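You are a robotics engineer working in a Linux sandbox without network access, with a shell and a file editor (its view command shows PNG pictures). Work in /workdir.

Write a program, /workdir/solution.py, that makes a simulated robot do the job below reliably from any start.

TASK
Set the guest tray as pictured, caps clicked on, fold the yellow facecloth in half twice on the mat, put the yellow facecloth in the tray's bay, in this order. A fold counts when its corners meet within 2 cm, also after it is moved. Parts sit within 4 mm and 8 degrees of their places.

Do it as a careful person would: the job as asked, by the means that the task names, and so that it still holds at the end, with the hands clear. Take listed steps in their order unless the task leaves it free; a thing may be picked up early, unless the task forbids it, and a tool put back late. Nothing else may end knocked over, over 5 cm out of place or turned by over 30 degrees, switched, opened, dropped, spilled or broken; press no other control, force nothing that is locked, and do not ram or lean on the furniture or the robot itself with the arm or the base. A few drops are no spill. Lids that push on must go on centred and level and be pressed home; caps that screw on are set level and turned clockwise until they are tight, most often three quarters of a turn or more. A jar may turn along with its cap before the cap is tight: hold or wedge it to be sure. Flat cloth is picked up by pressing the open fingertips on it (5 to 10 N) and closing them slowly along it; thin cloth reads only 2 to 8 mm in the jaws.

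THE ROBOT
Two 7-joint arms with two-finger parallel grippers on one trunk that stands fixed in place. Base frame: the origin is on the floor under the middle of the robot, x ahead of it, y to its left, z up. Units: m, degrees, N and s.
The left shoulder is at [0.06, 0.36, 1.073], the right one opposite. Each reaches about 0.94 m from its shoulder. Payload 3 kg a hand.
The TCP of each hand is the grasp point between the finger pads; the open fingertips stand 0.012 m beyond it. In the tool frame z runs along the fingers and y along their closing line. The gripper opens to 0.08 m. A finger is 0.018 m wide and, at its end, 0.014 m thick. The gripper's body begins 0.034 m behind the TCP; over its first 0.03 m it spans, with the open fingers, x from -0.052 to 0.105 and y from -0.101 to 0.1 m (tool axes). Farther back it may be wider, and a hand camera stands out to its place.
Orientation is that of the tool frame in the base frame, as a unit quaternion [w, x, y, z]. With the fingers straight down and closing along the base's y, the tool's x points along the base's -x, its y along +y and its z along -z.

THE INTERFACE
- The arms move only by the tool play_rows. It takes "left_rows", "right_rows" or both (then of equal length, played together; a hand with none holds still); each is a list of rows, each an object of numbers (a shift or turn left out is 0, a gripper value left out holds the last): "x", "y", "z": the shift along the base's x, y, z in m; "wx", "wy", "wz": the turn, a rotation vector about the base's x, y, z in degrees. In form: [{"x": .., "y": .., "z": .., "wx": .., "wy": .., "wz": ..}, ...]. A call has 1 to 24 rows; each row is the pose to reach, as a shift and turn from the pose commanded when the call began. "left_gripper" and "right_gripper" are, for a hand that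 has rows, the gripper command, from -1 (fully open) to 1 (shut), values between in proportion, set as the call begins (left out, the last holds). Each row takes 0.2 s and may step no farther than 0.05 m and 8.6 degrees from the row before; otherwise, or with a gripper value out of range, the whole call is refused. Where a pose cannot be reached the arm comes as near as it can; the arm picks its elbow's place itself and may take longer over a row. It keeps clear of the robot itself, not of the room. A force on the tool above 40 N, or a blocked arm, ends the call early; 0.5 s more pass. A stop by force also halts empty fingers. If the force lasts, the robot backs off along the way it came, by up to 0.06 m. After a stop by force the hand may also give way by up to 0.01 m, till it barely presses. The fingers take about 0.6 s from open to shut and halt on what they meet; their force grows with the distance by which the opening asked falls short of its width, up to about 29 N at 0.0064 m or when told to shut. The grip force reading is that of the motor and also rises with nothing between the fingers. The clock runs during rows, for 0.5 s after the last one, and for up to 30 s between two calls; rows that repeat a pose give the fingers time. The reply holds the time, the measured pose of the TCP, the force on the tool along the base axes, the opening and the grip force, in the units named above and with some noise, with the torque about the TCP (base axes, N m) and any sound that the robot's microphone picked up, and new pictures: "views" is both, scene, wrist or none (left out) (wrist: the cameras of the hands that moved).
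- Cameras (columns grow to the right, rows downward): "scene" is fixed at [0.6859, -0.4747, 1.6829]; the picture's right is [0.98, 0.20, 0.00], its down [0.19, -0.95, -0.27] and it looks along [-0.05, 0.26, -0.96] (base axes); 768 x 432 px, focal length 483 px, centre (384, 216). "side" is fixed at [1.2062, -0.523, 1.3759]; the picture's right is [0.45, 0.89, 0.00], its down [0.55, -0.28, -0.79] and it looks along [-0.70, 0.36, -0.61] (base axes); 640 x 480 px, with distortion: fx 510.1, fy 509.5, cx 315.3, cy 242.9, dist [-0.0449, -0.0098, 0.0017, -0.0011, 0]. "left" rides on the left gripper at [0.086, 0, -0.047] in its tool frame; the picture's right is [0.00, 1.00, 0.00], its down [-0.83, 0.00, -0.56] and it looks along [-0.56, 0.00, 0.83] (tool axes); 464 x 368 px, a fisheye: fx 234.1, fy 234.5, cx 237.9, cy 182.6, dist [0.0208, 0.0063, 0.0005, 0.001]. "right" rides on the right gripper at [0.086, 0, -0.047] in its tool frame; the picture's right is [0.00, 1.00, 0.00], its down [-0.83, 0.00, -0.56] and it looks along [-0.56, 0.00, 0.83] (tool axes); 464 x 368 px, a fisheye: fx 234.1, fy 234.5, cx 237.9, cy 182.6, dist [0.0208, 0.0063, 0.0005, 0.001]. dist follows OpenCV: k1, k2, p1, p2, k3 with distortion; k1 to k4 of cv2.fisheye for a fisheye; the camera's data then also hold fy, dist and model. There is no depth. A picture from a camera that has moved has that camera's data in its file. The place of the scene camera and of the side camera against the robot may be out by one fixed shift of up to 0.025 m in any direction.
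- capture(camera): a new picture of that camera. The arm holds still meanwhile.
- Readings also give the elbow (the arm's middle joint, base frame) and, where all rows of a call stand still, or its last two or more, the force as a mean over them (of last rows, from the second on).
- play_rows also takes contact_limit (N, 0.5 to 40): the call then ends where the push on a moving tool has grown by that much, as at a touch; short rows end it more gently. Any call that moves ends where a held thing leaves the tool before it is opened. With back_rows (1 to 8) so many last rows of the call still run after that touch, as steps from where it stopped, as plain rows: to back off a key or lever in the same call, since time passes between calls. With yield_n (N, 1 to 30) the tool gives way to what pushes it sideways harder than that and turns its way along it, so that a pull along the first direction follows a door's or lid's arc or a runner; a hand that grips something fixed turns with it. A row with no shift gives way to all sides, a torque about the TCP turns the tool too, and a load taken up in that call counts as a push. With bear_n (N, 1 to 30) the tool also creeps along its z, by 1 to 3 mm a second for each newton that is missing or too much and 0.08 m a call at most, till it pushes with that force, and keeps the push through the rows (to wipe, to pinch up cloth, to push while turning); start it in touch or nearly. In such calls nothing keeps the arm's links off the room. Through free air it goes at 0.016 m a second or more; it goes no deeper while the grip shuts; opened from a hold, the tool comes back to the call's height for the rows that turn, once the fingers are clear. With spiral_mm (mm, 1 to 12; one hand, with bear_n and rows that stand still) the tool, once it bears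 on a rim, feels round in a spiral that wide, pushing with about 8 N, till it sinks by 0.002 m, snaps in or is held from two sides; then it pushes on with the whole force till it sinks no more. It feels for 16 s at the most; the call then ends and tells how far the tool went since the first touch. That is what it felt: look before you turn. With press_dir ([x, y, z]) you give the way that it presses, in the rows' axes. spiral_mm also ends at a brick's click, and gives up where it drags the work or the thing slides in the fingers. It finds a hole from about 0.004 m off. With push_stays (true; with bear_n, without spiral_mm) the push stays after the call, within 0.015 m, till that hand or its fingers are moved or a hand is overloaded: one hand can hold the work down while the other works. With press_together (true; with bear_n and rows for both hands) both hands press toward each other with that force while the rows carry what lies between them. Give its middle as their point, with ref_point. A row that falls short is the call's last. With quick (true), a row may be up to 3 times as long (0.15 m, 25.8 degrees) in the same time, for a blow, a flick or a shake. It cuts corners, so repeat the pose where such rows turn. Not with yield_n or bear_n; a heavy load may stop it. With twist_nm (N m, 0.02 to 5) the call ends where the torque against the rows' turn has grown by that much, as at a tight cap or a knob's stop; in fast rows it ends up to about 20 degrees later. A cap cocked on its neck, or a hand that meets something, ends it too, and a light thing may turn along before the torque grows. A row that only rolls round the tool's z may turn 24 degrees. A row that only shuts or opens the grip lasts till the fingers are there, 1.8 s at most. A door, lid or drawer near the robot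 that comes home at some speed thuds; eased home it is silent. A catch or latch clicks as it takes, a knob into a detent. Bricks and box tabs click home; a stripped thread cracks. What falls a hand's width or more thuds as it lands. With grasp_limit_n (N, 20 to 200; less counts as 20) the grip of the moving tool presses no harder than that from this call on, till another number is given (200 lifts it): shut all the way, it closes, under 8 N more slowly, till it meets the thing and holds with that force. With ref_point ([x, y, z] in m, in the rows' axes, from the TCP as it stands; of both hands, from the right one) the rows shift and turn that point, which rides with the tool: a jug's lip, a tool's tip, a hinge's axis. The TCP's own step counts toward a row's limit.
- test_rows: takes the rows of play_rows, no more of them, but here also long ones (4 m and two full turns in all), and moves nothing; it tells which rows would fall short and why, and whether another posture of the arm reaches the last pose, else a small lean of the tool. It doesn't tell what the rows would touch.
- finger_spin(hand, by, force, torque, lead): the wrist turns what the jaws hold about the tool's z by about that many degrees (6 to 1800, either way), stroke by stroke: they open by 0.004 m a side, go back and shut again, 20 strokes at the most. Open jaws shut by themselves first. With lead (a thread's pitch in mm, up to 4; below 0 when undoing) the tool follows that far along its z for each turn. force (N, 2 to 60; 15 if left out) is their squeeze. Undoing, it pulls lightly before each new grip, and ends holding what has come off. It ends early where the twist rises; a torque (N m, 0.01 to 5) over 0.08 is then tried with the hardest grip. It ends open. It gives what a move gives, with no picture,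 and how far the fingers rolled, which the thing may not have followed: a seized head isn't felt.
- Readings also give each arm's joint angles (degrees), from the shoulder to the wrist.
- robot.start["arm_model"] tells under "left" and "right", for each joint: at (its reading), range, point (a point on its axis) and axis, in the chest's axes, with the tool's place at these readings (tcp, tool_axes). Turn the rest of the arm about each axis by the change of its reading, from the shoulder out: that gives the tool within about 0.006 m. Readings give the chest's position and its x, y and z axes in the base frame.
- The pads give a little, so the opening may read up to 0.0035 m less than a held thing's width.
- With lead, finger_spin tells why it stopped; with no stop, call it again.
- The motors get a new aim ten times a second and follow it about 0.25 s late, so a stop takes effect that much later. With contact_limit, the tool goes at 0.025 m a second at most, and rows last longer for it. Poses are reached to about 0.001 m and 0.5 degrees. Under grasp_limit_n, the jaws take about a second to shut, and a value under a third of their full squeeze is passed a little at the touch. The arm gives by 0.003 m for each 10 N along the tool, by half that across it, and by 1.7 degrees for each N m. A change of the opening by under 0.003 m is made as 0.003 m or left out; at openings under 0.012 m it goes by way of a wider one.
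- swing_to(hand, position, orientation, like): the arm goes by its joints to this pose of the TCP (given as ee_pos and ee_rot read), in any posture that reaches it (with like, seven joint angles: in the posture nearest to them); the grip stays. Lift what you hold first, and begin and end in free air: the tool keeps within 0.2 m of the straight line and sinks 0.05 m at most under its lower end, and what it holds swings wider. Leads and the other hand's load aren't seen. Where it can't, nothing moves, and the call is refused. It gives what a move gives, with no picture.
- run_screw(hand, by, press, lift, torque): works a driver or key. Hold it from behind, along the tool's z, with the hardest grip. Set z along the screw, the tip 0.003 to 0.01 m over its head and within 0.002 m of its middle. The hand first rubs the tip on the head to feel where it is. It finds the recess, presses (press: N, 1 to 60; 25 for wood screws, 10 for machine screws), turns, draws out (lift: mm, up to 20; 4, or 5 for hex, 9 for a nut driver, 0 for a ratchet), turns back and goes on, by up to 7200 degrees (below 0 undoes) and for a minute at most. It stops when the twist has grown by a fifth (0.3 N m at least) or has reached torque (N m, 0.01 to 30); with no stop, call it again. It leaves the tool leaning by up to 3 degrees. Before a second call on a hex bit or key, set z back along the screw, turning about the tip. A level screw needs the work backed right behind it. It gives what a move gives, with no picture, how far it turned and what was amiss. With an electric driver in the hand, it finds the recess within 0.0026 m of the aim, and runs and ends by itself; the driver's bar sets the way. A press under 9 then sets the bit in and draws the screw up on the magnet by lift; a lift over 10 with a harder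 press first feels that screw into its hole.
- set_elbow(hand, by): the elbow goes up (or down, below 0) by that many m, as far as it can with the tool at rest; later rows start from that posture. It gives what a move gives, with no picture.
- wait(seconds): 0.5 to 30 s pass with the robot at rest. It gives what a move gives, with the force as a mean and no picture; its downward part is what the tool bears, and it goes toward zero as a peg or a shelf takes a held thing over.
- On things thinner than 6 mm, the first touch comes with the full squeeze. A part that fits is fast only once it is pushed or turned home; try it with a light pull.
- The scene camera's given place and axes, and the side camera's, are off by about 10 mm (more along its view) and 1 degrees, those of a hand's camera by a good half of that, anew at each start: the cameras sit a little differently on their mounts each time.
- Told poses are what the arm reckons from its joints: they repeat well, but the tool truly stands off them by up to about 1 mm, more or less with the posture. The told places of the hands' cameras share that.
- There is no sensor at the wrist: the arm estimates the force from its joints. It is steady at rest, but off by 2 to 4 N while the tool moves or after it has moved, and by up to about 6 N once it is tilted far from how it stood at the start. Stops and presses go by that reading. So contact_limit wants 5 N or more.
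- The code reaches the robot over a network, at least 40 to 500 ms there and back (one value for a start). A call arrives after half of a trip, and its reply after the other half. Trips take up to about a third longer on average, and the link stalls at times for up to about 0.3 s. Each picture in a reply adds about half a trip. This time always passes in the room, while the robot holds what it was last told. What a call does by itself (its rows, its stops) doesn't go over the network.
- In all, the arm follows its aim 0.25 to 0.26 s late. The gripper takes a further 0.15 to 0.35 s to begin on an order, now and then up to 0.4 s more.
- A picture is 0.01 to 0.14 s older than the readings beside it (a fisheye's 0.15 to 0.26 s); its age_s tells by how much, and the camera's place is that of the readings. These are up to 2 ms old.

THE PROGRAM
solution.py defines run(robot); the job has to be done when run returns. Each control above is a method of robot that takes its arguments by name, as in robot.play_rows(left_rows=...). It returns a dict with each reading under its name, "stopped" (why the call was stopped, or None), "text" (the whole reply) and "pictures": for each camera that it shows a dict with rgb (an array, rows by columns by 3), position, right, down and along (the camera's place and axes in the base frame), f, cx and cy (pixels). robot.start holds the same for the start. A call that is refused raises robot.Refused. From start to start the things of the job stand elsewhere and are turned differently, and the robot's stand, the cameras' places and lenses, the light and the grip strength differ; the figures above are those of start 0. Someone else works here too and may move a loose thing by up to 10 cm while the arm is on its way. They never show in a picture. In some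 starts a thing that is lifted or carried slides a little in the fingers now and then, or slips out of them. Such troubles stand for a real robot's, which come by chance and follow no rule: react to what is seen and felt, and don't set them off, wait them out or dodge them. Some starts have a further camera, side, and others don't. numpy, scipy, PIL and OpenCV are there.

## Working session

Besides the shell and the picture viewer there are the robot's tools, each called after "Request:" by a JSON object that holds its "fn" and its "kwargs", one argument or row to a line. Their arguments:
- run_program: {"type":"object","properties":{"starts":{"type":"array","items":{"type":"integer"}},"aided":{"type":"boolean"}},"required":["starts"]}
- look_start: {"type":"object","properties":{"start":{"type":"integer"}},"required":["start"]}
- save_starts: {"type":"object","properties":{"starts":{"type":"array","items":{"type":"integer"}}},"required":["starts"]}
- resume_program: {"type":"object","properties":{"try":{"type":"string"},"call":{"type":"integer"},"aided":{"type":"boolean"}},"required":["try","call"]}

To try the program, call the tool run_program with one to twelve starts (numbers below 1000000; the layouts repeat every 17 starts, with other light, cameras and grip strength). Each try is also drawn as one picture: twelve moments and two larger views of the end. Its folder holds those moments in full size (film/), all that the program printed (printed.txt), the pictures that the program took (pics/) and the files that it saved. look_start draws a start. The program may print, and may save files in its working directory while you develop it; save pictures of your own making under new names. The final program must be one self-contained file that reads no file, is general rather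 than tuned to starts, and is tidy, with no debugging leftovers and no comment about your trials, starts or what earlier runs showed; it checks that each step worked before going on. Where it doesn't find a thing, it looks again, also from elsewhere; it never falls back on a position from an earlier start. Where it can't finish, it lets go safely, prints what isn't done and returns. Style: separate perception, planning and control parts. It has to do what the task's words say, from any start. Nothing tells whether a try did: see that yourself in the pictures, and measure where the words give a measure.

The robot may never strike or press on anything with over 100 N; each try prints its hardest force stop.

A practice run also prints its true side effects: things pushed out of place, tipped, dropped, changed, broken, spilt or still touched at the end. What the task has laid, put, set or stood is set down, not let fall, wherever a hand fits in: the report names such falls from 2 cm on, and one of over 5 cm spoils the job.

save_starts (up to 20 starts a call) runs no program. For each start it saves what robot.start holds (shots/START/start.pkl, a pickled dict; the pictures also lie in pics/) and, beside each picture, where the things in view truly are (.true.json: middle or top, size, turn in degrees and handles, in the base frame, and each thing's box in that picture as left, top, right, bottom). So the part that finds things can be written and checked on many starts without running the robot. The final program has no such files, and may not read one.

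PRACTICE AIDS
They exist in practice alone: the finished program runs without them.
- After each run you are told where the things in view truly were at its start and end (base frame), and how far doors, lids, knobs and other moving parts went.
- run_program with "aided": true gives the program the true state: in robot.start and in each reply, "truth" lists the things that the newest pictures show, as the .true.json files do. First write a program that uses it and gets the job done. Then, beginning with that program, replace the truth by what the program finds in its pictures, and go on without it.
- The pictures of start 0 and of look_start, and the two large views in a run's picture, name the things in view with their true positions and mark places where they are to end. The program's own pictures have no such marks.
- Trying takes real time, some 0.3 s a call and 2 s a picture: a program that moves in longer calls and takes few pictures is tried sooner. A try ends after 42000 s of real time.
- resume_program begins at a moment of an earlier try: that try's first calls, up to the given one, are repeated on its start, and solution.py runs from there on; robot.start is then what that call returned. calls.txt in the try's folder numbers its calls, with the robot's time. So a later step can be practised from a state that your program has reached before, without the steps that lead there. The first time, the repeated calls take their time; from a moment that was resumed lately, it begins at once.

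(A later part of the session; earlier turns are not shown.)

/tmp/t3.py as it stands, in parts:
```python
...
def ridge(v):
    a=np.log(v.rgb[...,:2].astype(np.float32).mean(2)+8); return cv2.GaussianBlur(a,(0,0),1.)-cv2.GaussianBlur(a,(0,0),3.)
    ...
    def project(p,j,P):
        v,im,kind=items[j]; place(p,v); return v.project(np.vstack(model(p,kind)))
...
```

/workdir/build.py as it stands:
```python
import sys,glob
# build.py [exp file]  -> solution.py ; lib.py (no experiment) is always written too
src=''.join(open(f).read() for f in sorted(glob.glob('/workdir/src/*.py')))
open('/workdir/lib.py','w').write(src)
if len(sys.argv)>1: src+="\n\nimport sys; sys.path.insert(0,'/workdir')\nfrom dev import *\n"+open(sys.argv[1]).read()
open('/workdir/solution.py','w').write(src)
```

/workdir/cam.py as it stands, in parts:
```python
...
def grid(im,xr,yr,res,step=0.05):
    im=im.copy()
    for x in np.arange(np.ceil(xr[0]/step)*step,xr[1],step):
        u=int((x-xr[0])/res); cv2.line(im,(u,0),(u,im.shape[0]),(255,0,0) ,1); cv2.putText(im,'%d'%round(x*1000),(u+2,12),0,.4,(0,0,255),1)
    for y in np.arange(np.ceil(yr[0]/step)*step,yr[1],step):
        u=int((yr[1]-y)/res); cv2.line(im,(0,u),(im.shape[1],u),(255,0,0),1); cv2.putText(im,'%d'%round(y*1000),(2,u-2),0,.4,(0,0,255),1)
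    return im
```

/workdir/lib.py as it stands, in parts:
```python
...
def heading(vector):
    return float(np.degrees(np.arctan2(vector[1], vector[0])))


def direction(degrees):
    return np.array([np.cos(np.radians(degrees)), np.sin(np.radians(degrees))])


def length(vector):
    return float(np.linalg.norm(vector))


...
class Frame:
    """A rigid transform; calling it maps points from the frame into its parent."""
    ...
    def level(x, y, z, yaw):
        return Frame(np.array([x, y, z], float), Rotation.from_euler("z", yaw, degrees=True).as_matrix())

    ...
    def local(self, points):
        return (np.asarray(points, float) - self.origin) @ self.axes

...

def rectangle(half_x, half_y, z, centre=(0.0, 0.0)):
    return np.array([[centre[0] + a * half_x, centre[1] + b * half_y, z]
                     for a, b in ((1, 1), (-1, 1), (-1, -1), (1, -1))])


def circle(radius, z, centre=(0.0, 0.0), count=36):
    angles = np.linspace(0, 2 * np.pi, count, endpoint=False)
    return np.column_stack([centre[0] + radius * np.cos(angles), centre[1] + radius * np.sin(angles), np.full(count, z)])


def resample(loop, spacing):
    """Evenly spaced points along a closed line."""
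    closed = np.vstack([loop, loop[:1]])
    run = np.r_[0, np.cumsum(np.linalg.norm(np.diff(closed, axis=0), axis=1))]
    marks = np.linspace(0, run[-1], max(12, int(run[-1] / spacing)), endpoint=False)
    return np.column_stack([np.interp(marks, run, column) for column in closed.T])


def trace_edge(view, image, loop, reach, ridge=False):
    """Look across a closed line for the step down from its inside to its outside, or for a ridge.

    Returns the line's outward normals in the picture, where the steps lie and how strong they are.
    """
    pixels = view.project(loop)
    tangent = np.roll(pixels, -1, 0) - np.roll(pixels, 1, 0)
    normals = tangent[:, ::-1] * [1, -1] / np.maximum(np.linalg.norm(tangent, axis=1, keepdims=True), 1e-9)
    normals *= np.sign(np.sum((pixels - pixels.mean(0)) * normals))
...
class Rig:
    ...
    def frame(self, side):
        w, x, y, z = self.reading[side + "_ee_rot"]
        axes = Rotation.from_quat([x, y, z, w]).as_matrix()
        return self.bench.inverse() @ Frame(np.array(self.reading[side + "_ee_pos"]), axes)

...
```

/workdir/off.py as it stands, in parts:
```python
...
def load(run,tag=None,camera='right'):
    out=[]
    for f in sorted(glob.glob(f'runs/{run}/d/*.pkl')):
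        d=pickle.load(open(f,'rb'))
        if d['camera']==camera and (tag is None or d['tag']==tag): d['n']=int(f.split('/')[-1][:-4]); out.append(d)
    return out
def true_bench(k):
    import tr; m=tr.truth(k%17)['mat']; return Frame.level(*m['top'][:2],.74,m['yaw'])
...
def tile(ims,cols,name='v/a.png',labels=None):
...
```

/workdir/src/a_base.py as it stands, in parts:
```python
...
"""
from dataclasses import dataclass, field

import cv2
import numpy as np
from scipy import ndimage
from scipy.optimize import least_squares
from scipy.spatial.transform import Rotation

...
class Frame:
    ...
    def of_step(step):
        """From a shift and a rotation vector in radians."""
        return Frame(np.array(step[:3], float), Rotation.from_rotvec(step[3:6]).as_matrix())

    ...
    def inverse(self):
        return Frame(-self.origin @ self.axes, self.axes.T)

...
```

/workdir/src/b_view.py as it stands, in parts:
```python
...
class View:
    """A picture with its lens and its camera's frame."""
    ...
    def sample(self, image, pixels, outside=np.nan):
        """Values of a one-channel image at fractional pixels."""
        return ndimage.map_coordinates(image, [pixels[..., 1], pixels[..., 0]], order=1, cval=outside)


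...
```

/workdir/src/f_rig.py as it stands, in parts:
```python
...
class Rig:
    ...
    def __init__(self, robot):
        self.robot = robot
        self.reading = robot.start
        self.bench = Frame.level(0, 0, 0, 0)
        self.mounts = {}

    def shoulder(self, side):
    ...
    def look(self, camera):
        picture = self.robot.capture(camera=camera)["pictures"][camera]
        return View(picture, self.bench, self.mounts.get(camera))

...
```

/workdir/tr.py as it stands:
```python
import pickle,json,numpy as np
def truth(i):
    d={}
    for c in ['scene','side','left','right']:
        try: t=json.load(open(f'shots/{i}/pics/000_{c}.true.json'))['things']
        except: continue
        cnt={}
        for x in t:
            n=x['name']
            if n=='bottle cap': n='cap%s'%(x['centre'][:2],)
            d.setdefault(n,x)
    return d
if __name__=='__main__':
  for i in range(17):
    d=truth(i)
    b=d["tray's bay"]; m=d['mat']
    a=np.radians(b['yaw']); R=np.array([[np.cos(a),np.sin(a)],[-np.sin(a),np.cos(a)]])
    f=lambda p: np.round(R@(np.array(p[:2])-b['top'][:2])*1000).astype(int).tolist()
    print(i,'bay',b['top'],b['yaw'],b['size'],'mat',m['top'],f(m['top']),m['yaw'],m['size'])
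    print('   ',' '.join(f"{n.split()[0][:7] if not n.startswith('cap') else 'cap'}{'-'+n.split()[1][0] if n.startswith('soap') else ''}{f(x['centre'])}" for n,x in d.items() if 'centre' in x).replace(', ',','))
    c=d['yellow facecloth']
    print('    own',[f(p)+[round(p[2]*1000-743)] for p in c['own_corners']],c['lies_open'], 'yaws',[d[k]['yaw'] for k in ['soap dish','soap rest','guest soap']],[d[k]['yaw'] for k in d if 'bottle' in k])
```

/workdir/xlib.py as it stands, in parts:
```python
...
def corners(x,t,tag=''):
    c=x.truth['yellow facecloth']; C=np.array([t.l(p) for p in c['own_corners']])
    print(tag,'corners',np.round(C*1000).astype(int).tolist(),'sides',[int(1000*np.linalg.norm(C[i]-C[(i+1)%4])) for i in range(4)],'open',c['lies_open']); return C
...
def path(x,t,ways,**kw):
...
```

View /workdir/v/a.png

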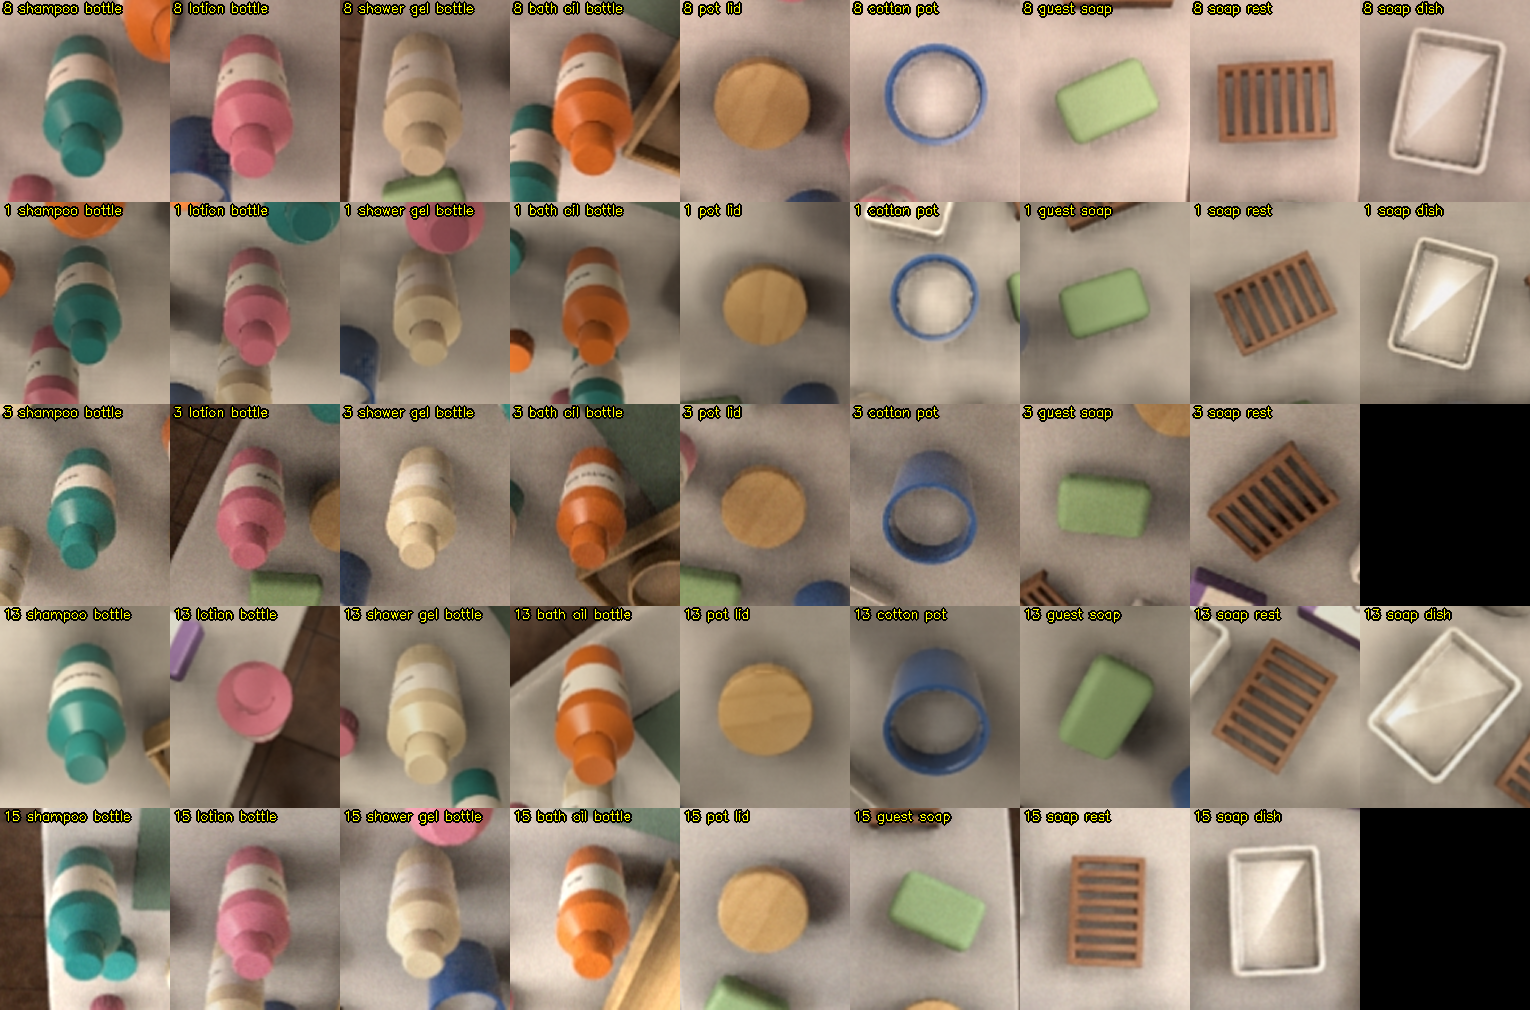

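```bash
cd /workdir; cat > /tmp/t5.py <<'E'
import sys; sys.path.insert(0,'/workdir')
from off import *
import tr
np.set_printoptions(suppress=True,precision=2,linewidth=200)
C=pickle.load(open('/tmp/C2.pkl','rb'))
def chroma(rgb):
    l=np.log(cv2.GaussianBlur(rgb.astype(np.float32),(0,0),.8)+4); return np.dstack([l[...,0]-l[...,1],l[...,1]-l[...,2],l.mean(2)])
X,Y=np.meshgrid(np.arange(.16,.62,.005),np.arange(-.21,-.02,.005)); T=np.stack([X,Y,X*0],-1).reshape(-1,3)
S={}
for k in (8,1,3,13,15):
    b=true_bench(k); ws=[]
    for d in load(f'011_start{k}'):
        if d['tag'] in('tray','wall'): continue
        v=View(d['picture'],b,C[k][1]); ch=chroma(v.rgb); uv=v.project(T); s=np.stack([v.sample(ch[...,i],uv) for i in range(3)],1); s=s[np.isfinite(s[:,0])&(np.linalg.norm(uv-v.centre,axis=1)<200)]
        if len(s)<300: continue
        w=np.median(s,0); ws.append(w); caps=iter(['teal cap','pink cap','cream cap','orange cap'])
        ncap=sum(x['name']=='bottle cap' for x in d['truth'])
        for x in d['truth']:
            n=x['name']
            if n=='bottle cap':
                if ncap<4: continue
                n=next(caps)
            if 'size' not in x or 'centre' not in x: continue
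            p=b.local(x['centre'])+[0,0,x['size'][2]/2]
            if n in('cotton pot','soap dish','soap rest'): p=p+Frame.level(0,0,0,x['yaw']-b.yaw)([0,x['size'][1]/2-.0015,0])
            u=v.project(p)
            if np.linalg.norm(u-v.centre)<150 and length((p-v.frame.origin)[:2])<.12: S.setdefault(n,[]).append([v.sample(ch[...,i],u[None])[0]-w[i] for i in range(3)])
        for n,P in(('mat',[[.12,-.13,.003]]),('tray',[[.27,.08,.008]]),('yellow',None)):
            if P is None:
                y=[x for x in d['truth'] if 'cloth' in x['name']]
                if not y: continue
                P=[b.local(y[0]['centre'])]
            if n=='tray' and d['n']>35: continue
            u=v.project(np.array(P))
            if np.linalg.norm(u-v.centre)<170: S.setdefault(n,[]).append([v.sample(ch[...,i],u)[0]-w[i] for i in range(3)])
        S.setdefault('table',[]).extend((s-w)[::150])
    ws=np.array(ws); print(k,'white',ws.mean(0),ws.std(0))
for n,s in S.items():
    s=np.array(s); print(f'{n:18s}',len(s),np.median(s,0),np.percentile(s,10,axis=0),np.percentile(s,90,axis=0))
E
python /tmp/t5.py
```

```text
8 white [0.13 0.09 5.1 ] [0.   0.   0.08]
1 white [0.09 0.12 5.  ] [0.   0.01 0.09]
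3 white [0.11 0.11 4.89] [0.  0.  0.1]
13 white [0.08 0.11 5.04] [0.   0.   0.11]
15 white [0.08 0.08 5.12] [0.   0.01 0.1 ]
mat                45 [-0.19  0.11 -0.44] [-0.2   0.09 -0.74] [-0.18  0.12 -0.31]
yellow             24 [ 0.25  0.9  -0.18] [ 0.01  0.11 -0.7 ] [0.31 1.1  0.21]
table              1585 [ 0.    0.   -0.01] [-0.03 -0.02 -0.66] [0.16 0.16 0.21]
tray               23 [0.15 0.31 0.04] [ 0.1   0.27 -0.03] [0.16 0.36 0.15]
shampoo bottle     16 [-0.95 -0.01 -0.45] [-1.   -0.02 -0.75] [-0.82 -0.   -0.34]
bath oil bottle    19 [ 0.56  0.7  -0.43] [ 0.49  0.59 -0.69] [ 0.6   0.95 -0.24]
teal cap           16 [-0.65 -0.02 -0.24] [-0.85 -0.03 -0.62] [-0.35 -0.01 -0.01]
pink cap           21 [ 0.44 -0.17  0.06] [ 0.31 -0.17 -0.12] [ 0.48 -0.15  0.14]
cream cap          20 [0.02 0.11 0.29] [-0.07  0.04  0.12] [0.05 0.14 0.38]
orange cap         18 [ 0.51  0.62 -0.28] [ 0.4   0.36 -0.47] [ 0.58  0.79 -0.05]
cotton pot         18 [-0.21 -0.33 -0.46] [-0.33 -0.4  -0.81] [-0.06 -0.09 -0.16]
pot lid            28 [ 0.16  0.32 -0.05] [ 0.12  0.27 -0.28] [0.19 0.36 0.11]
lotion bottle      20 [ 0.47 -0.18 -0.01] [ 0.37 -0.19 -0.23] [ 0.53 -0.13  0.17]
shower gel bottle  22 [0.04 0.13 0.23] [-0.06  0.07  0.01] [0.05 0.15 0.35]
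soap dish          12 [-0.01  0.    0.2 ] [-0.04 -0.03  0.06] [-0.    0.01  0.44]
soap rest          15 [ 0.2   0.15 -0.29] [ 0.16  0.13 -0.52] [ 0.25  0.21 -0.17]
guest soap         22 [-0.2   0.27 -0.08] [-0.21  0.24 -0.19] [-0.19  0.3   0.08]
```

```bash
cd /workdir; cat > /tmp/t6.py <<'E'
import sys; sys.path.insert(0,'/workdir')
from off import *
from cam import grid
C=pickle.load(open('/tmp/C2.pkl','rb')); ims=[];lab=[]
for k,names in ((8,['shampoo bottle','bath oil bottle','cotton pot','pot lid','soap dish','guest soap','soap rest']),(13,['shampoo bottle','bath oil bottle','cotton pot','pot lid','soap dish','guest soap','soap rest'])):
    b=true_bench(k)
    for n in names:
        best=None
        for d in load(f'011_start{k}'):
            t=[x for x in d['truth'] if x['name']==n]
            if not t: continue
            v=View(d['picture'],b,C[k][1]); c=b.local(t[0]['centre']); r=c-v.frame.origin; u=v.project(c)
            if not(30<u[0]<430 and 30<u[1]<300): continue
            s=length(r[:2])/length(r)**2.5
            if best is None or s>best[0]: best=(s,v,c,r)
        s,v,c,r=best; e=np.r_[direction(heading(r)+90),0]
        U,Z=np.meshgrid(np.arange(-.035,.035,.00033),np.arange(.095,-.02,-.00033)); P=np.r_[c[:2],0]+U[...,None]*e+Z[...,None]*[0,0,1]
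        uv=v.project(P).astype(np.float32); ims.append(grid(cv2.remap(v.rgb,uv[...,0],uv[...,1],cv2.INTER_CUBIC),(-.035,.035),(-.02,.095),.00033,.01)); lab.append('%.0f'%heading([-r[2],length(r[:2])]))
tile(ims,7,labels=lab)
E
python /tmp/t6.py
```

```text
(no output)
```

View /workdir/v/a.png

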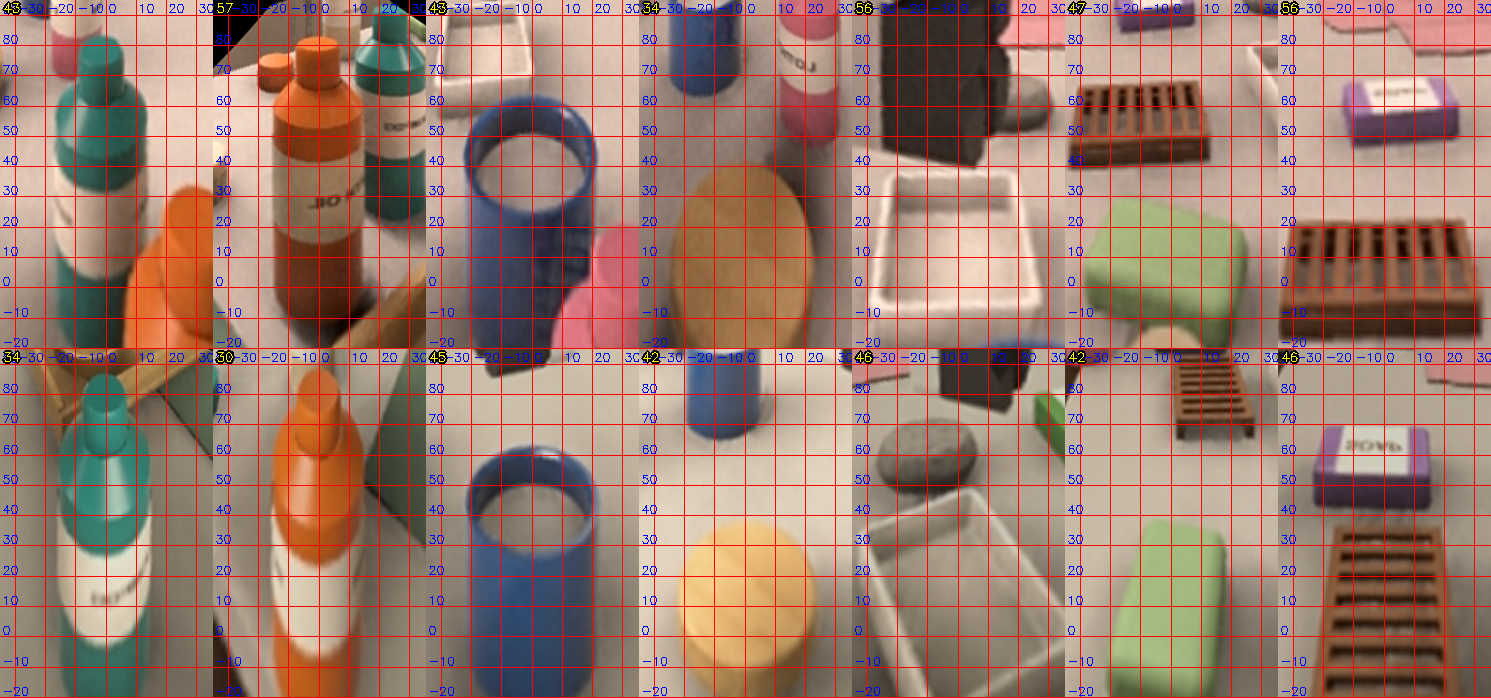

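```bash
cd /workdir; python - <<'E'
s=open('src/a_base.py').read()
s=s.replace("from dataclasses import dataclass, field\n","from dataclasses import dataclass\nfrom functools import cached_property\n").replace("from scipy.optimize import least_squares\n","")
s+='''

def rectangle(half_x, half_y, z, centre=(0.0, 0.0)):
    return np.array([[centre[0] + a * half_x, centre[1] + b * half_y, z]
                     for a, b in ((1, 1), (-1, 1), (-1, -1), (1, -1))])


def circle(radius, z, centre=(0.0, 0.0), count=36):
    angles = np.linspace(0, 2 * np.pi, count, endpoint=False)
    return np.column_stack([centre[0] + radius * np.cos(angles), centre[1] + radius * np.sin(angles), np.full(count, z)])


def rounded(half_x, half_y, radius, z):
    """A rectangle with round corners."""
    quarter = np.linspace(0, 90, 5)
    return np.array([corner + [*radius * direction(90 * k + angle), 0]
                     for k, corner in enumerate(rectangle(half_x - radius, half_y - radius, z)) for angle in quarter])


def resample(loop, spacing, measure=None):
    """Evenly spaced points along a closed line; the spacing is taken on its image, if one is given."""
    measure = loop if measure is None else measure
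    run = np.r_[0, np.cumsum(np.linalg.norm(np.roll(measure, -1, 0) - measure, axis=1))]
    marks = np.linspace(0, run[-1], int(np.clip(run[-1] / spacing, 12, 400)), endpoint=False)
    return np.column_stack([np.interp(marks, run, column) for column in np.vstack([loop, loop[:1]]).T])
'''
open('src/a_base.py','w').write(s)
E
cat > src/a_kit.py <<'E'


# ======================================================================================
# The things of the job: their sizes, colours and places in the picture
# ======================================================================================

TABLE_HEIGHT = 0.74
TABLE_END, TABLE_FRONT = -0.182, -0.22
MAT_HALF, MAT_TOP = np.array([0.148, 0.158]), 0.003

# Colours are (ln R/G, ln G/B), taken against the grey of the table.
COLOURS = {"mat": (-0.19, 0.11), "wood": (0.155, 0.32), "yellow": (0.27, 0.95), "teal": (-0.85, -0.01),
           "pink": (0.46, -0.17), "cream": (0.04, 0.135), "orange": (0.55, 0.7), "blue": (-0.27, -0.38),
           "green": (-0.2, 0.27), "brown": (0.22, 0.17)}

# The tray's frame lies under the middle of its bay.
TRAY_BESIDE_MAT = np.array([0.27, 0.08])
TRAY_ENDS, TRAY_HALF_WIDTH, TRAY_FLOOR, TRAY_WALL = (-0.085, 0.255), 0.084, 0.008, 0.021
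SOCKETS = [(0.1093 + 0.04065 * k, 0.05) for k in range(4)]
DISH_FRAME, POT_RING = (0.1338, -0.0396), (0.2163, -0.0396)
TRAY_RIMS = ([resample(rectangle(0.085, TRAY_HALF_WIDTH, TRAY_WALL, (x, 0)), 0.005) for x in (0.0, 0.17)]
             + [resample(rectangle(0.0375, 0.0275, 0.0135, DISH_FRAME), 0.004), circle(0.025, 0.0185, POT_RING)]
             + [circle(0.018, 0.026, centre) for centre in SOCKETS])


@dataclass(frozen=True, eq=False)
class Shape:
    """A kind of part. Its frame lies under its middle, with x along its longer side."""
    half: tuple
    height: float
    solids: tuple
    is_round: bool = False
    hollow: bool = False
    label: tuple = None

    @property
    def radius(self):
        return self.half[0] if self.is_round else float(np.hypot(*self.half))

    @cached_property
    def skin(self):
        """Points all over its outside."""
        points = []
        for rings in self.solids:
            for low, high in zip(rings, rings[1:]):
                for share in np.linspace(0, 1, 2 + int((high[0, 2] - low[0, 2]) / 0.006)):
                    points.append(resample(low + share * (high - low), 0.004))
        return np.vstack(points + [resample(self.solids[-1][-1] * [0.5, 0.5, 1], 0.006)])


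def turned_shape(*solids, **traits):
    rings = tuple(tuple(circle(radius, z) for radius, z in profile) for profile in solids)
    radius = solids[0][0][0]
    return Shape((radius, radius), solids[-1][-1][1], rings, is_round=True, **traits)


def block_shape(half, height, corner, bevel=0.0, **traits):
    levels = ((bevel, 0.0), (0.0, bevel), (0.0, height - bevel), (bevel, height))
    rings = tuple(rounded(half[0] - inset, half[1] - inset, corner - inset, z) for inset, z in levels)
    return Shape(half, height, (rings,), **traits)


BOTTLE = turned_shape([(0.015, 0.0), (0.015, 0.06), (0.009, 0.069)], [(0.0075, 0.069), (0.0075, 0.08)],
                      label=(0.02, 0.054))
CAP = turned_shape([(0.012, 0.0), (0.012, 0.017)])
POT = turned_shape([(0.022, 0.0), (0.022, 0.046)], hollow=True)
LID = turned_shape([(0.023, 0.0), (0.023, 0.018)])
DISH = block_shape((0.035, 0.025), 0.019, 0.004, hollow=True)
REST = block_shape((0.031, 0.021), 0.012, 0.001)
SOAP = block_shape((0.025, 0.016), 0.018, 0.005, bevel=0.003)
DISH_RIM = resample(rounded(0.0335, 0.0235, 0.003, DISH.height), 0.003)


@dataclass(frozen=True, eq=False)
class Part:
    """A part, and its place in the tray's frame: where it stands and on which other part."""
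    name: str
    shape: Shape
    colour: str
    place: tuple
    base: "Part" = None


def kit():
    """The parts in the order of the instruction sheet."""
    colours = ("teal", "pink", "cream", "orange")
    bottles = [Part(f"{c} bottle", BOTTLE, c, (*xy, TRAY_FLOOR)) for c, xy in zip(colours, SOCKETS)]
    caps = [Part(f"{b.colour} cap", CAP, b.colour, (*b.place[:2], TRAY_FLOOR + 0.069), b) for b in bottles]
    dish = Part("soap dish", DISH, None, (*DISH_FRAME, TRAY_FLOOR))
    rest = Part("soap rest", REST, "brown", (*DISH_FRAME, TRAY_FLOOR + 0.003), dish)
    soap = Part("soap", SOAP, "green", (*DISH_FRAME, TRAY_FLOOR + 0.015), rest)
    pot = Part("cotton pot", POT, "blue", (*POT_RING, TRAY_FLOOR))
    lid = Part("pot lid", LID, "wood", (*POT_RING, TRAY_FLOOR + 0.036), pot)
    return [*bottles, *caps, dish, rest, soap, pot, lid]


KIT = kit()
E
cat > src/b_view.py <<'E'


# ======================================================================================
# Perception: pictures
# ======================================================================================

class View:
    """A picture with its lens, its camera's frame and the camera's idea of grey."""

    def __init__(self, picture, bench, mount=None, grey=None):
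        self.rgb = picture["rgb"]
        self.focal = np.array([picture["f"], picture.get("fy", picture["f"])])
        self.centre = np.array([picture["cx"], picture["cy"]]) - 0.5
        self.fisheye = picture.get("model") == "fisheye"
        self.dist = picture.get("dist")
        axes = Rotation.from_matrix(np.column_stack([picture[k] for k in ("right", "down", "along")]))
        self.told = Frame(np.array(picture["position"], float), axes.as_matrix())
        self.place(bench, mount)
        logs = np.log(cv2.GaussianBlur(self.rgb.astype(np.float32), (0, 0), 0.8) + 4)
        self.light = logs.mean(2)
        self.chroma = logs[..., :2] - logs[..., 1:]
        self.grey = self._commonest_bright_colour() if grey is None else grey
        self._likeness = {}

    def _commonest_bright_colour(self):
        colours = self.chroma[self.light > np.percentile(self.light, 60)][::7]
        grey = np.median(colours, axis=0)
        for radius in (0.2, 0.1, 0.05):
            near = np.linalg.norm(colours - grey, axis=1) < radius
            grey = np.median(colours[near], axis=0) if near.any() else grey
        return grey

    def place(self, bench, mount=None):
        """Put the camera into the bench frame, corrected by the error of its mount."""
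        self.frame = bench.inverse() @ self.told
        if mount is not None:
            self.frame = self.frame @ mount

    def project(self, points):
        local = self.frame.local(points)
        xy, depth = local[..., :2], local[..., 2:]
        if self.fisheye:
            radius = np.maximum(np.linalg.norm(xy, axis=-1, keepdims=True), 1e-9)
            angle = np.arctan2(radius, depth)
            xy = xy / radius * angle * np.polyval([*self.dist[::-1], 1.0], angle ** 2)
        else:
            xy = xy / np.maximum(depth, 1e-6)
            if self.dist is not None:
                square = np.minimum(np.sum(xy ** 2, axis=-1, keepdims=True), 2.0)
                xy = xy * np.polyval([self.dist[4], self.dist[1], self.dist[0], 1.0], square)
        return xy * self.focal + self.centre

    def shows(self, points, margin=3):
        pixels = self.project(points)
        inside = np.all((pixels > margin) & (pixels < np.array(self.rgb.shape[1::-1]) - 1 - margin), axis=-1)
        return inside & (np.linalg.norm(pixels - self.centre, axis=-1) < self.focal[0] * 1.05)

    def sample(self, image, pixels, outside=np.nan):
        """Values of a one-channel image at fractional pixels."""
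        return ndimage.map_coordinates(image, [pixels[..., 1], pixels[..., 0]], order=1, cval=outside)

    def likeness(self, colour):
        """How much each pixel is of that colour, from 0 to 1; shade makes no difference."""
        if colour not in self._likeness:
            wanted = np.array(COLOURS[colour], np.float32)
            size = length(wanted)
            along = (self.chroma - self.grey) @ wanted / size ** 2
            aside = (self.chroma - self.grey) @ (wanted[::-1] * [1, -1]) / size
            too_strong = np.clip(along - (1.35 if size < 0.6 else 2.0), 0, None) / 0.5
            hue = np.exp(-(aside / (0.035 + 0.2 * size)) ** 4 - too_strong ** 2)
            self._likeness[colour] = (np.clip(along / 0.85, 0, 1) * hue * (self.light > 3.0)).astype(np.float32)
        return self._likeness[colour]

    @cached_property
    def ridges(self):
        """Thin bright lines, such as the tops of walls."""
        return 10 * (cv2.GaussianBlur(self.light, (0, 0), 0.6) - cv2.GaussianBlur(self.light, (0, 0), 3.0))


class Chart:
    """A grid of cells over a level area: rows run along y, columns along x."""

    def __init__(self, low, high, cell):
        self.low, self.cell = np.array(low, float), cell
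        self.xy = np.stack(np.meshgrid(*(np.arange(a, b, cell) for a, b in zip(low, high))), axis=-1)

    def points(self, z):
        return np.dstack([self.xy, np.full(self.xy.shape[:2], z)])

    def of(self, view, image, z):
        """The image as seen from straight above, for things at that height."""
        pixels = view.project(self.points(z)).astype(np.float32)
        return cv2.remap(image.astype(np.float32), pixels[..., 0], pixels[..., 1], cv2.INTER_LINEAR)

    def stencil(self, weights, span, yaw):
        """A filter whose weights(x, y) are given in a turned frame."""
        marks = np.arange(-int(span / self.cell), int(span / self.cell) + 1) * self.cell
        x, y = np.meshgrid(marks, marks)
        c, s = direction(yaw)
        return weights(c * x + s * y, c * y - s * x).astype(np.float32)

    def matches(self, layers, span, yaws, count, apart):
        """The best (score, xy, yaw) of laying stencils on maps; layers lists (map, weights)."""
        scores = np.array([sum(cv2.filter2D(chart, -1, self.stencil(weights, span, yaw), borderType=cv2.BORDER_CONSTANT)
                               for chart, weights in layers) for yaw in yaws])
        best, found = scores.max(0), []
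        for _ in range(count):
            cell = np.unravel_index(np.argmax(best), best.shape)
            found.append((float(best[cell]), self.xy[cell], yaws[np.argmax(scores[:, cell[0], cell[1]])]))
            best[np.linalg.norm(self.xy - self.xy[cell], axis=-1) < apart] = -np.inf
        return found


def box_distance(x, y, half):
    """How far points lie outside a rectangle; negative within."""
    return np.maximum(np.abs(x) - half[0], np.abs(y) - half[1])


def contrast(inside, outside):
    """Weights that take the mean over one region less the mean over another."""
    return inside / max(inside.sum(), 1) - outside / max(outside.sum(), 1)


def trace_edge(view, image, loop, reach, ridge=False):
    """Look across a closed line for the step down from its inside to its outside, or for a ridge.

    Returns the line's points, its outward normals in the picture, the pixels of the steps and
    whether there is a clear one.
    """
    pixels = view.project(loop)
    tangent = np.roll(pixels, -1, 0) - np.roll(pixels, 1, 0)
    normals = tangent[:, ::-1] * [1, -1] / np.maximum(np.linalg.norm(tangent, axis=1, keepdims=True), 1e-9)
    normals *= np.sign(np.sum((pixels - pixels.mean(0)) * normals))
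    offsets = np.arange(-reach - 1.5, reach + 1.51, 0.5)
    profiles = view.sample(image, pixels[:, None] + normals[:, None] * offsets[:, None])
    slopes = np.nan_to_num(profiles[:, 2:-2] if ridge else profiles[:, :-4] - profiles[:, 4:])
    best = np.argmax(slopes[:, 1:-1], axis=1) + 1
    before, peak, after = (slopes[np.arange(len(loop)), best + k] for k in (-1, 0, 1))
    shift = offsets[best + 2] + 0.25 * (before - after) / np.minimum(before - 2 * peak + after, -1e-9)
    clear = (peak >= before) & (peak >= after) & (peak > 0.22)
    return loop, normals, pixels + normals * np.where(clear, shift, 0)[:, None], clear


def fit_edges(trace, project, spread, reaches):
    """Fit parameters so that a model's lines fall on the edges in the pictures.

    trace(parameters, reach) gives what trace_edge does for each picture, and
    project(parameters, k, points) the pixels of those points in picture k. The parameters start
    from zero and are held there loosely by spread. Returns them and the share of the lines that fits.
    """
    spread = np.array(spread, float)
    free = np.flatnonzero(spread)
    values = np.zeros(len(spread))
    for reach in reaches:
        traced = trace(values, reach)
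        clear = np.concatenate([entry[3] for entry in traced])

        def misses(trial):
            return np.concatenate([np.sum((project(trial, k, points) - edges) * normals, axis=1)
                                   for k, (points, normals, edges, _) in enumerate(traced)])

        miss = misses(values)
        slopes = np.column_stack([(misses(values + 1e-3 * step) - miss) / 1e-3 for step in np.diag(spread)[free]])
        change = np.zeros(len(free))
        for _ in range(6):
            trust = clear / (1 + ((miss + slopes @ change) / (0.35 * reach)) ** 2)
            system = slopes.T @ (slopes * trust[:, None]) + np.eye(len(free))
            change = -np.linalg.solve(system, slopes.T @ (trust * miss) + values[free] / spread[free])
        values[free] += change * spread[free]
    return values, float(np.sum(clear & (np.abs(misses(values)) < 1.2)) / max(len(clear), 1))
E
cat > src/c_find.py <<'E'


# ======================================================================================
# Perception: the mat, the tray and the parts
# ======================================================================================

ON_TABLE = (0.01, 0.01, 0, 0, 0, 0.2)
BENCH_CHART = Chart((TABLE_END, TABLE_FRONT - 0.02), (0.68, 0.2), 0.002)


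def find_bench(views):
    """Roughly where the mat lies with the tray beside it, from pictures placed in the base frame."""
    chart = Chart((0.0, -0.8), (1.3, 0.8), 0.01)
    green, wood = (np.max([chart.of(view, view.likeness(colour), TABLE_HEIGHT) for view in views], axis=0)
                   for colour in ("mat", "wood"))
    tray_middle = TRAY_BESIDE_MAT + [np.mean(TRAY_ENDS), 0]

    def mat_weights(x, y):
        distance = box_distance(x, y, MAT_HALF)
        return contrast((distance < 0) & (distance > -0.07), (distance > 0) & (distance < 0.04))

    def tray_weights(x, y):
        distance = box_distance(x - tray_middle[0], y - tray_middle[1], (0.17, TRAY_HALF_WIDTH))
        return contrast(distance < 0, (distance > 0) & (distance < 0.03))

    layers = [(green, mat_weights), (wood, tray_weights)]
    score, xy, yaw = chart.matches(layers, 0.6, np.arange(-180, 180, 3), 1, 0.1)[0]
    return Frame.level(*xy, TABLE_HEIGHT, yaw) if score > 0.6 else None


def table_grey(view):
    """The colour of the bare table, as this camera sees it."""
    points = BENCH_CHART.points(0.0)[::4, ::4].reshape(-1, 3)
    beside_mat = (box_distance(*points.T[:2], MAT_HALF) > 0.01) & (points[:, 1] > TABLE_FRONT) & (points[:, 1] < 0)
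    columns, rows = np.round(view.project(points[beside_mat & view.shows(points)])).astype(int).T
    return np.median(view.chroma[rows, columns], axis=0)


def calibrate(views, bench, reaches, mount=None):
    """Fit the mat's place and the hand camera's mount to pictures of the mat's edge."""
    mount = mount or Frame.of_step(np.zeros(6))
    edge = resample(rectangle(*MAT_HALF, MAT_TOP), 0.004)

    def frames(values):
        return bench @ Frame.level(values[0], values[1], 0, values[2]), mount @ Frame.of_step(values[3:])

    def trace(values, reach):
        for view in views:
            view.place(*frames(values))
        return [trace_edge(view, view.likeness("mat"), edge, reach) for view in views]

    def project(values, k, points):
        views[k].place(*frames(values))
        return views[k].project(points)

    values, _ = fit_edges(trace, project, (0.03, 0.03, 3, 0.01, 0.01, 0.02, 0.02, 0.02, 0.02), reaches)
    shares = [clear[view.shows(edge)].mean() for view, (*_, clear) in zip(views, trace(values, 1.5))]
    return *frames(values), float(np.mean(shares))


def fit_lines(view, image, lines, frame, spread, reaches, ridge=False):
    """Fit a thing's frame to one picture; lines(frame) lists its closed lines and which points count."""
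    def trace(values, reach):
        placed = frame @ Frame.of_step(values)
        pieces = []
        for loop, counts in lines(placed):
            _, *traced = trace_edge(view, image, placed(loop), reach, ridge)
            pieces.append([column[counts] for column in (loop, *traced)])
        return [[np.concatenate(column) for column in zip(*pieces)]]

    values, share = fit_edges(trace, lambda trial, _, points: view.project((frame @ Frame.of_step(trial))(points)),
                              spread, reaches)
    return frame @ Frame.of_step(values), share


def outlines(view, shape, frame, above=-1.0):
    """The outline of a shape in a picture, in the shape's own frame, and where it shows the shape's colour."""
    hulls = []
    for rings in shape.solids:
        points = np.vstack(rings)
        pixels = view.project(frame(points)).astype(np.float32)
        order = cv2.convexHull(pixels, returnPoints=False).ravel()
        hulls.append((resample(points[order], 2.0, pixels[order]), pixels[order]))
    lines = []
    for loop, own in hulls:
        counts = loop[:, 2] > above
        if shape.label:
            counts &= (loop[:, 2] < shape.label[0]) | (loop[:, 2] > shape.label[1])
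        for other in (hull for _, hull in hulls if hull is not own):
            counts &= [cv2.pointPolygonTest(other, tuple(pixel), True) < -1 for pixel in view.project(frame(loop))]
        lines.append((loop, counts))
    return lines


def fit_part(view, part, frame, spread=ON_TABLE, reaches=(6, 3, 2), above=-1.0):
    """Refine where a part is. Returns its frame and the share of its outline that fits."""
    if part.shape is DISH:
        rim = [(DISH_RIM, np.ones(len(DISH_RIM), bool))]
        return fit_lines(view, view.ridges, lambda _: rim, frame, spread, reaches, ridge=True)
    if part.shape.is_round:
        spread = (*spread[:5], 0)
    return fit_lines(view, view.likeness(part.colour), lambda placed: outlines(view, part.shape, placed, above),
                     frame, spread, reaches)


def search_part(view, part, support):
    """Places in a picture where the part may stand, as (share that fits, frame), the best first.

    support(xy) is the height of what it would stand on.
    """
    shape = part.shape
    image = view.likeness(part.colour) if part.colour else np.clip(view.ridges, 0, 1)

    def weights(x, y):
        distance = np.hypot(x, y) - shape.radius if shape.is_round else box_distance(x, y, shape.half)
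        band = (distance > 0.002) & (distance < 0.008)
        if shape.hollow:
            return contrast((distance < 0) & (distance > -0.004), band | (np.abs(distance + 0.009) < 0.003))
        return contrast(distance < 0, band)

    chart = BENCH_CHART.of(view, image, 0.062 if shape is BOTTLE else shape.height)
    yaws = [0] if shape.is_round else np.arange(0, 180, 10)
    found = []
    for score, xy, yaw in BENCH_CHART.matches([(chart, weights)], shape.radius + 0.012, yaws, 3, shape.half[1]):
        if score > 0.15:
            frame, share = fit_part(view, part, Frame.level(*xy, support(xy), yaw))
            found.append((share, frame))
    return sorted(found, key=lambda entry: -entry[0])


def fit_tray(view, frame, reaches=(5, 3, 2)):
    """Refine where the tray is. Returns its frame and the share of its rims in sight that fits."""
    return fit_lines(view, view.ridges, lambda placed: [(rim, view.shows(placed(rim))) for rim in TRAY_RIMS],
                     frame, (0.01, 0.01, 0, 0, 0, 0.05), reaches, ridge=True)


def search_tray(view, support):
    """The tray's likeliest frame in a picture that shows most of it, and the share that fits."""
    chart = Chart((-0.35, -0.25), (0.75, 0.3), 0.003)

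    def rims(x, y):
        walls = np.abs(box_distance(np.abs(x) - 0.085, y, (0.085, TRAY_HALF_WIDTH))) < 0.003
        return contrast(walls, np.zeros_like(walls))

    def body(x, y):
        distance = box_distance(x, y, (0.172, TRAY_HALF_WIDTH))
        return contrast(distance < 0, (distance > 0.004) & (distance < 0.02))

    wood = view.likeness("wood")
    layers = [(chart.of(view, wood, TRAY_WALL), body), (chart.of(view, np.clip(view.ridges, 0, 1) * wood, TRAY_WALL), rims)]
    fits = []
    for _, middle, yaw in chart.matches(layers, 0.22, np.arange(-40, 41, 2), 2, 0.02):
        xy = middle - 0.085 * direction(yaw)
        fits.append(fit_tray(view, Frame.level(*xy, support(middle), yaw)))
    return max(fits, key=lambda fit: fit[1])
E
python - <<'E'
s=open('/workdir/src/f_rig.py').read()
s=s.replace("self.mounts = {}\n","self.mounts, self.greys = {}, {}\n").replace("self.mounts.get(camera))","self.mounts.get(camera), self.greys.get(camera))")
open('/workdir/src/f_rig.py','w').write(s)
E
python build.py; cat >> off.py <<'E'
NAMES={'teal bottle':'shampoo bottle','pink bottle':'lotion bottle','cream bottle':'shower gel bottle','orange bottle':'bath oil bottle','soap':'guest soap'}
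def true_parts(k):
    import json; b=true_bench(k); out={}
    for c in('scene','side'):
        T=json.load(open(f'/workdir/shots/{k%17}/pics/000_{c}.true.json'))['things']; caps=[x for x in T if x['name']=='bottle cap']
        for p in KIT:
            if p.shape is CAP: t=[caps[KIT.index(p)-4]] if len(caps)==4 else []
            else: t=[x for x in T if x['name']==NAMES.get(p.name,p.name)]
            if t: out.setdefault(p,Frame.level(*b.local(t[0]['centre'])[:2],0,t[0]['yaw']-b.yaw))
    return out
np.set_printoptions(suppress=True,precision=2,linewidth=200)
E
cat > /tmp/t7.py <<'E'
import sys; sys.path.insert(0,'/workdir')
from off import *
import time
I=Frame.level(0,0,0,0)
for k in range(17):
    s=pickle.load(open(f'shots/{k}/start.pkl','rb')); b=true_bench(k); t=time.time()
    V=[View(s['pictures']['scene'],I)]; f=find_bench(V)
    print(k,V[0].grey,None if f is None else (b.local(f.origin)[:2]*1000,round(f.yaw-b.yaw)),round(time.time()-t,1),end=' | ')
print()
C={}
for k in (8,1,3,13,15):
    b=true_bench(k); V=[View(d['picture'],b) for d in load(f'011_start{k}','cal')]; g=np.median([table_grey(v) for v in V],axis=0); print([v.grey for v in V],g)
    V=[View(d['picture'],b,None,g) for d in load(f'011_start{k}','cal')]
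    b0=b@Frame.level(.015,-.015,0,2); t=time.time()
    b1,m,q=calibrate(V,b0,(30,15,6,3,2,2)); print(k,b.local(b1.origin)*1000,round(b1.yaw-b.yaw,2),m.origin*1000,Rotation.from_matrix(m.axes).as_rotvec(degrees=True),q,time.time()-t); C[k]=(m,g)
pickle.dump(C,open('/tmp/C3.pkl','wb'))
E
python /tmp/t7.py
```

```text
0 [-0.01  0.02] (array([15., 24.]), 0) 0.6 | 1 [0.06 0.12] (array([-5., 24.]), 0) 0.5 | 2 [0.07 0.12] (array([-5., 34.]), -3) 0.5 | 3 [0.09 0.09] (array([-4.24,  4.24]), 0) 0.5 | 4 [0.09 0.07] (array([-5., 24.]), -3) 0.6 | 5 [0.05 0.05] (array([ 5., 14.]), 0) 0.6 | 6 [0.08 0.13] (array([-39.6 ,  11.31]), 0) 0.5 | 7 [0.07 0.11] (array([5., 4.]), 0) 0.5 | 8 [0.09 0.06] (array([15., 14.]), 0) 0.5 | 9 [0.06 0.1 ] (array([-26.16,  10.61]), 0) 0.5 | 10 [0.1 0.1] (array([-11.31,  11.31]), 0) 0.6 | 11 [0.05 0.01] (array([ 16.26, -17.68]), 0) 0.6 | 12 [0.14 0.16] (array([-26.16,  10.61]), 0) 0.6 | 13 [0.05 0.11] (array([-26.16,  10.61]), 0) 0.6 | 14 [0.12 0.11] (array([-5., -6.]), 0) 0.5 | 15 [0.04 0.04] (array([-5., 14.]), -3) 0.5 | 16 [0.03 0.06] (array([-19.09,   3.54]), 0) 0.6 | 
[array([0.13, 0.09], dtype=float32), array([0.12, 0.09], dtype=float32), array([0.13, 0.09], dtype=float32), array([0.12, 0.09], dtype=float32)] [0.12 0.09]
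8 [ 0.73 -0.86  0.  ] -0.7 [-1.09 -2.55 20.68] [ 0.01 -0.79  0.83] 1.0 0.09551286697387695
[array([0.09, 0.12], dtype=float32), array([0.08, 0.11], dtype=float32), array([0.08, 0.11], dtype=float32), array([0.08, 0.12], dtype=float32)] [0.09 0.11]
1 [-0.35 -0.28  0.  ] -0.08 [-3.94  3.95 -3.76] [-0.06 -0.19  0.49] 0.9489595959464355 0.10783195495605469
[array([0.1 , 0.11], dtype=float32), array([0.11, 0.11], dtype=float32), array([0.11, 0.12], dtype=float32), array([0.11, 0.12], dtype=float32)] [0.11 0.12]
3 [ 1.98 -0.42  0.  ] -0.29 [ 7.24  2.05 -0.88] [ 0.13 -0.06 -0.2 ] 0.8939250700280112 0.10455012321472168
[array([0.07, 0.11], dtype=float32), array([0.07, 0.11], dtype=float32), array([0.07, 0.12], dtype=float32), array([0.07, 0.11], dtype=float32)] [0.07 0.12]
13 [0.22 0.71 0.  ] 0.3 [-0.82 -0.68 18.51] [ 0.46  0.21 -0.22] 0.9336192810457516 0.08951616287231445
[array([0.07, 0.08], dtype=float32), array([0.07, 0.07], dtype=float32), array([0.07, 0.08], dtype=float32), array([0.07, 0.07], dtype=float32)] [0.07 0.07]
15 [-0.61 -0.8   0.  ] -0.41 [ 0.26 -3.74  9.09] [0.39 0.16 0.03] 0.9628212771595125 0.10650634765625
```

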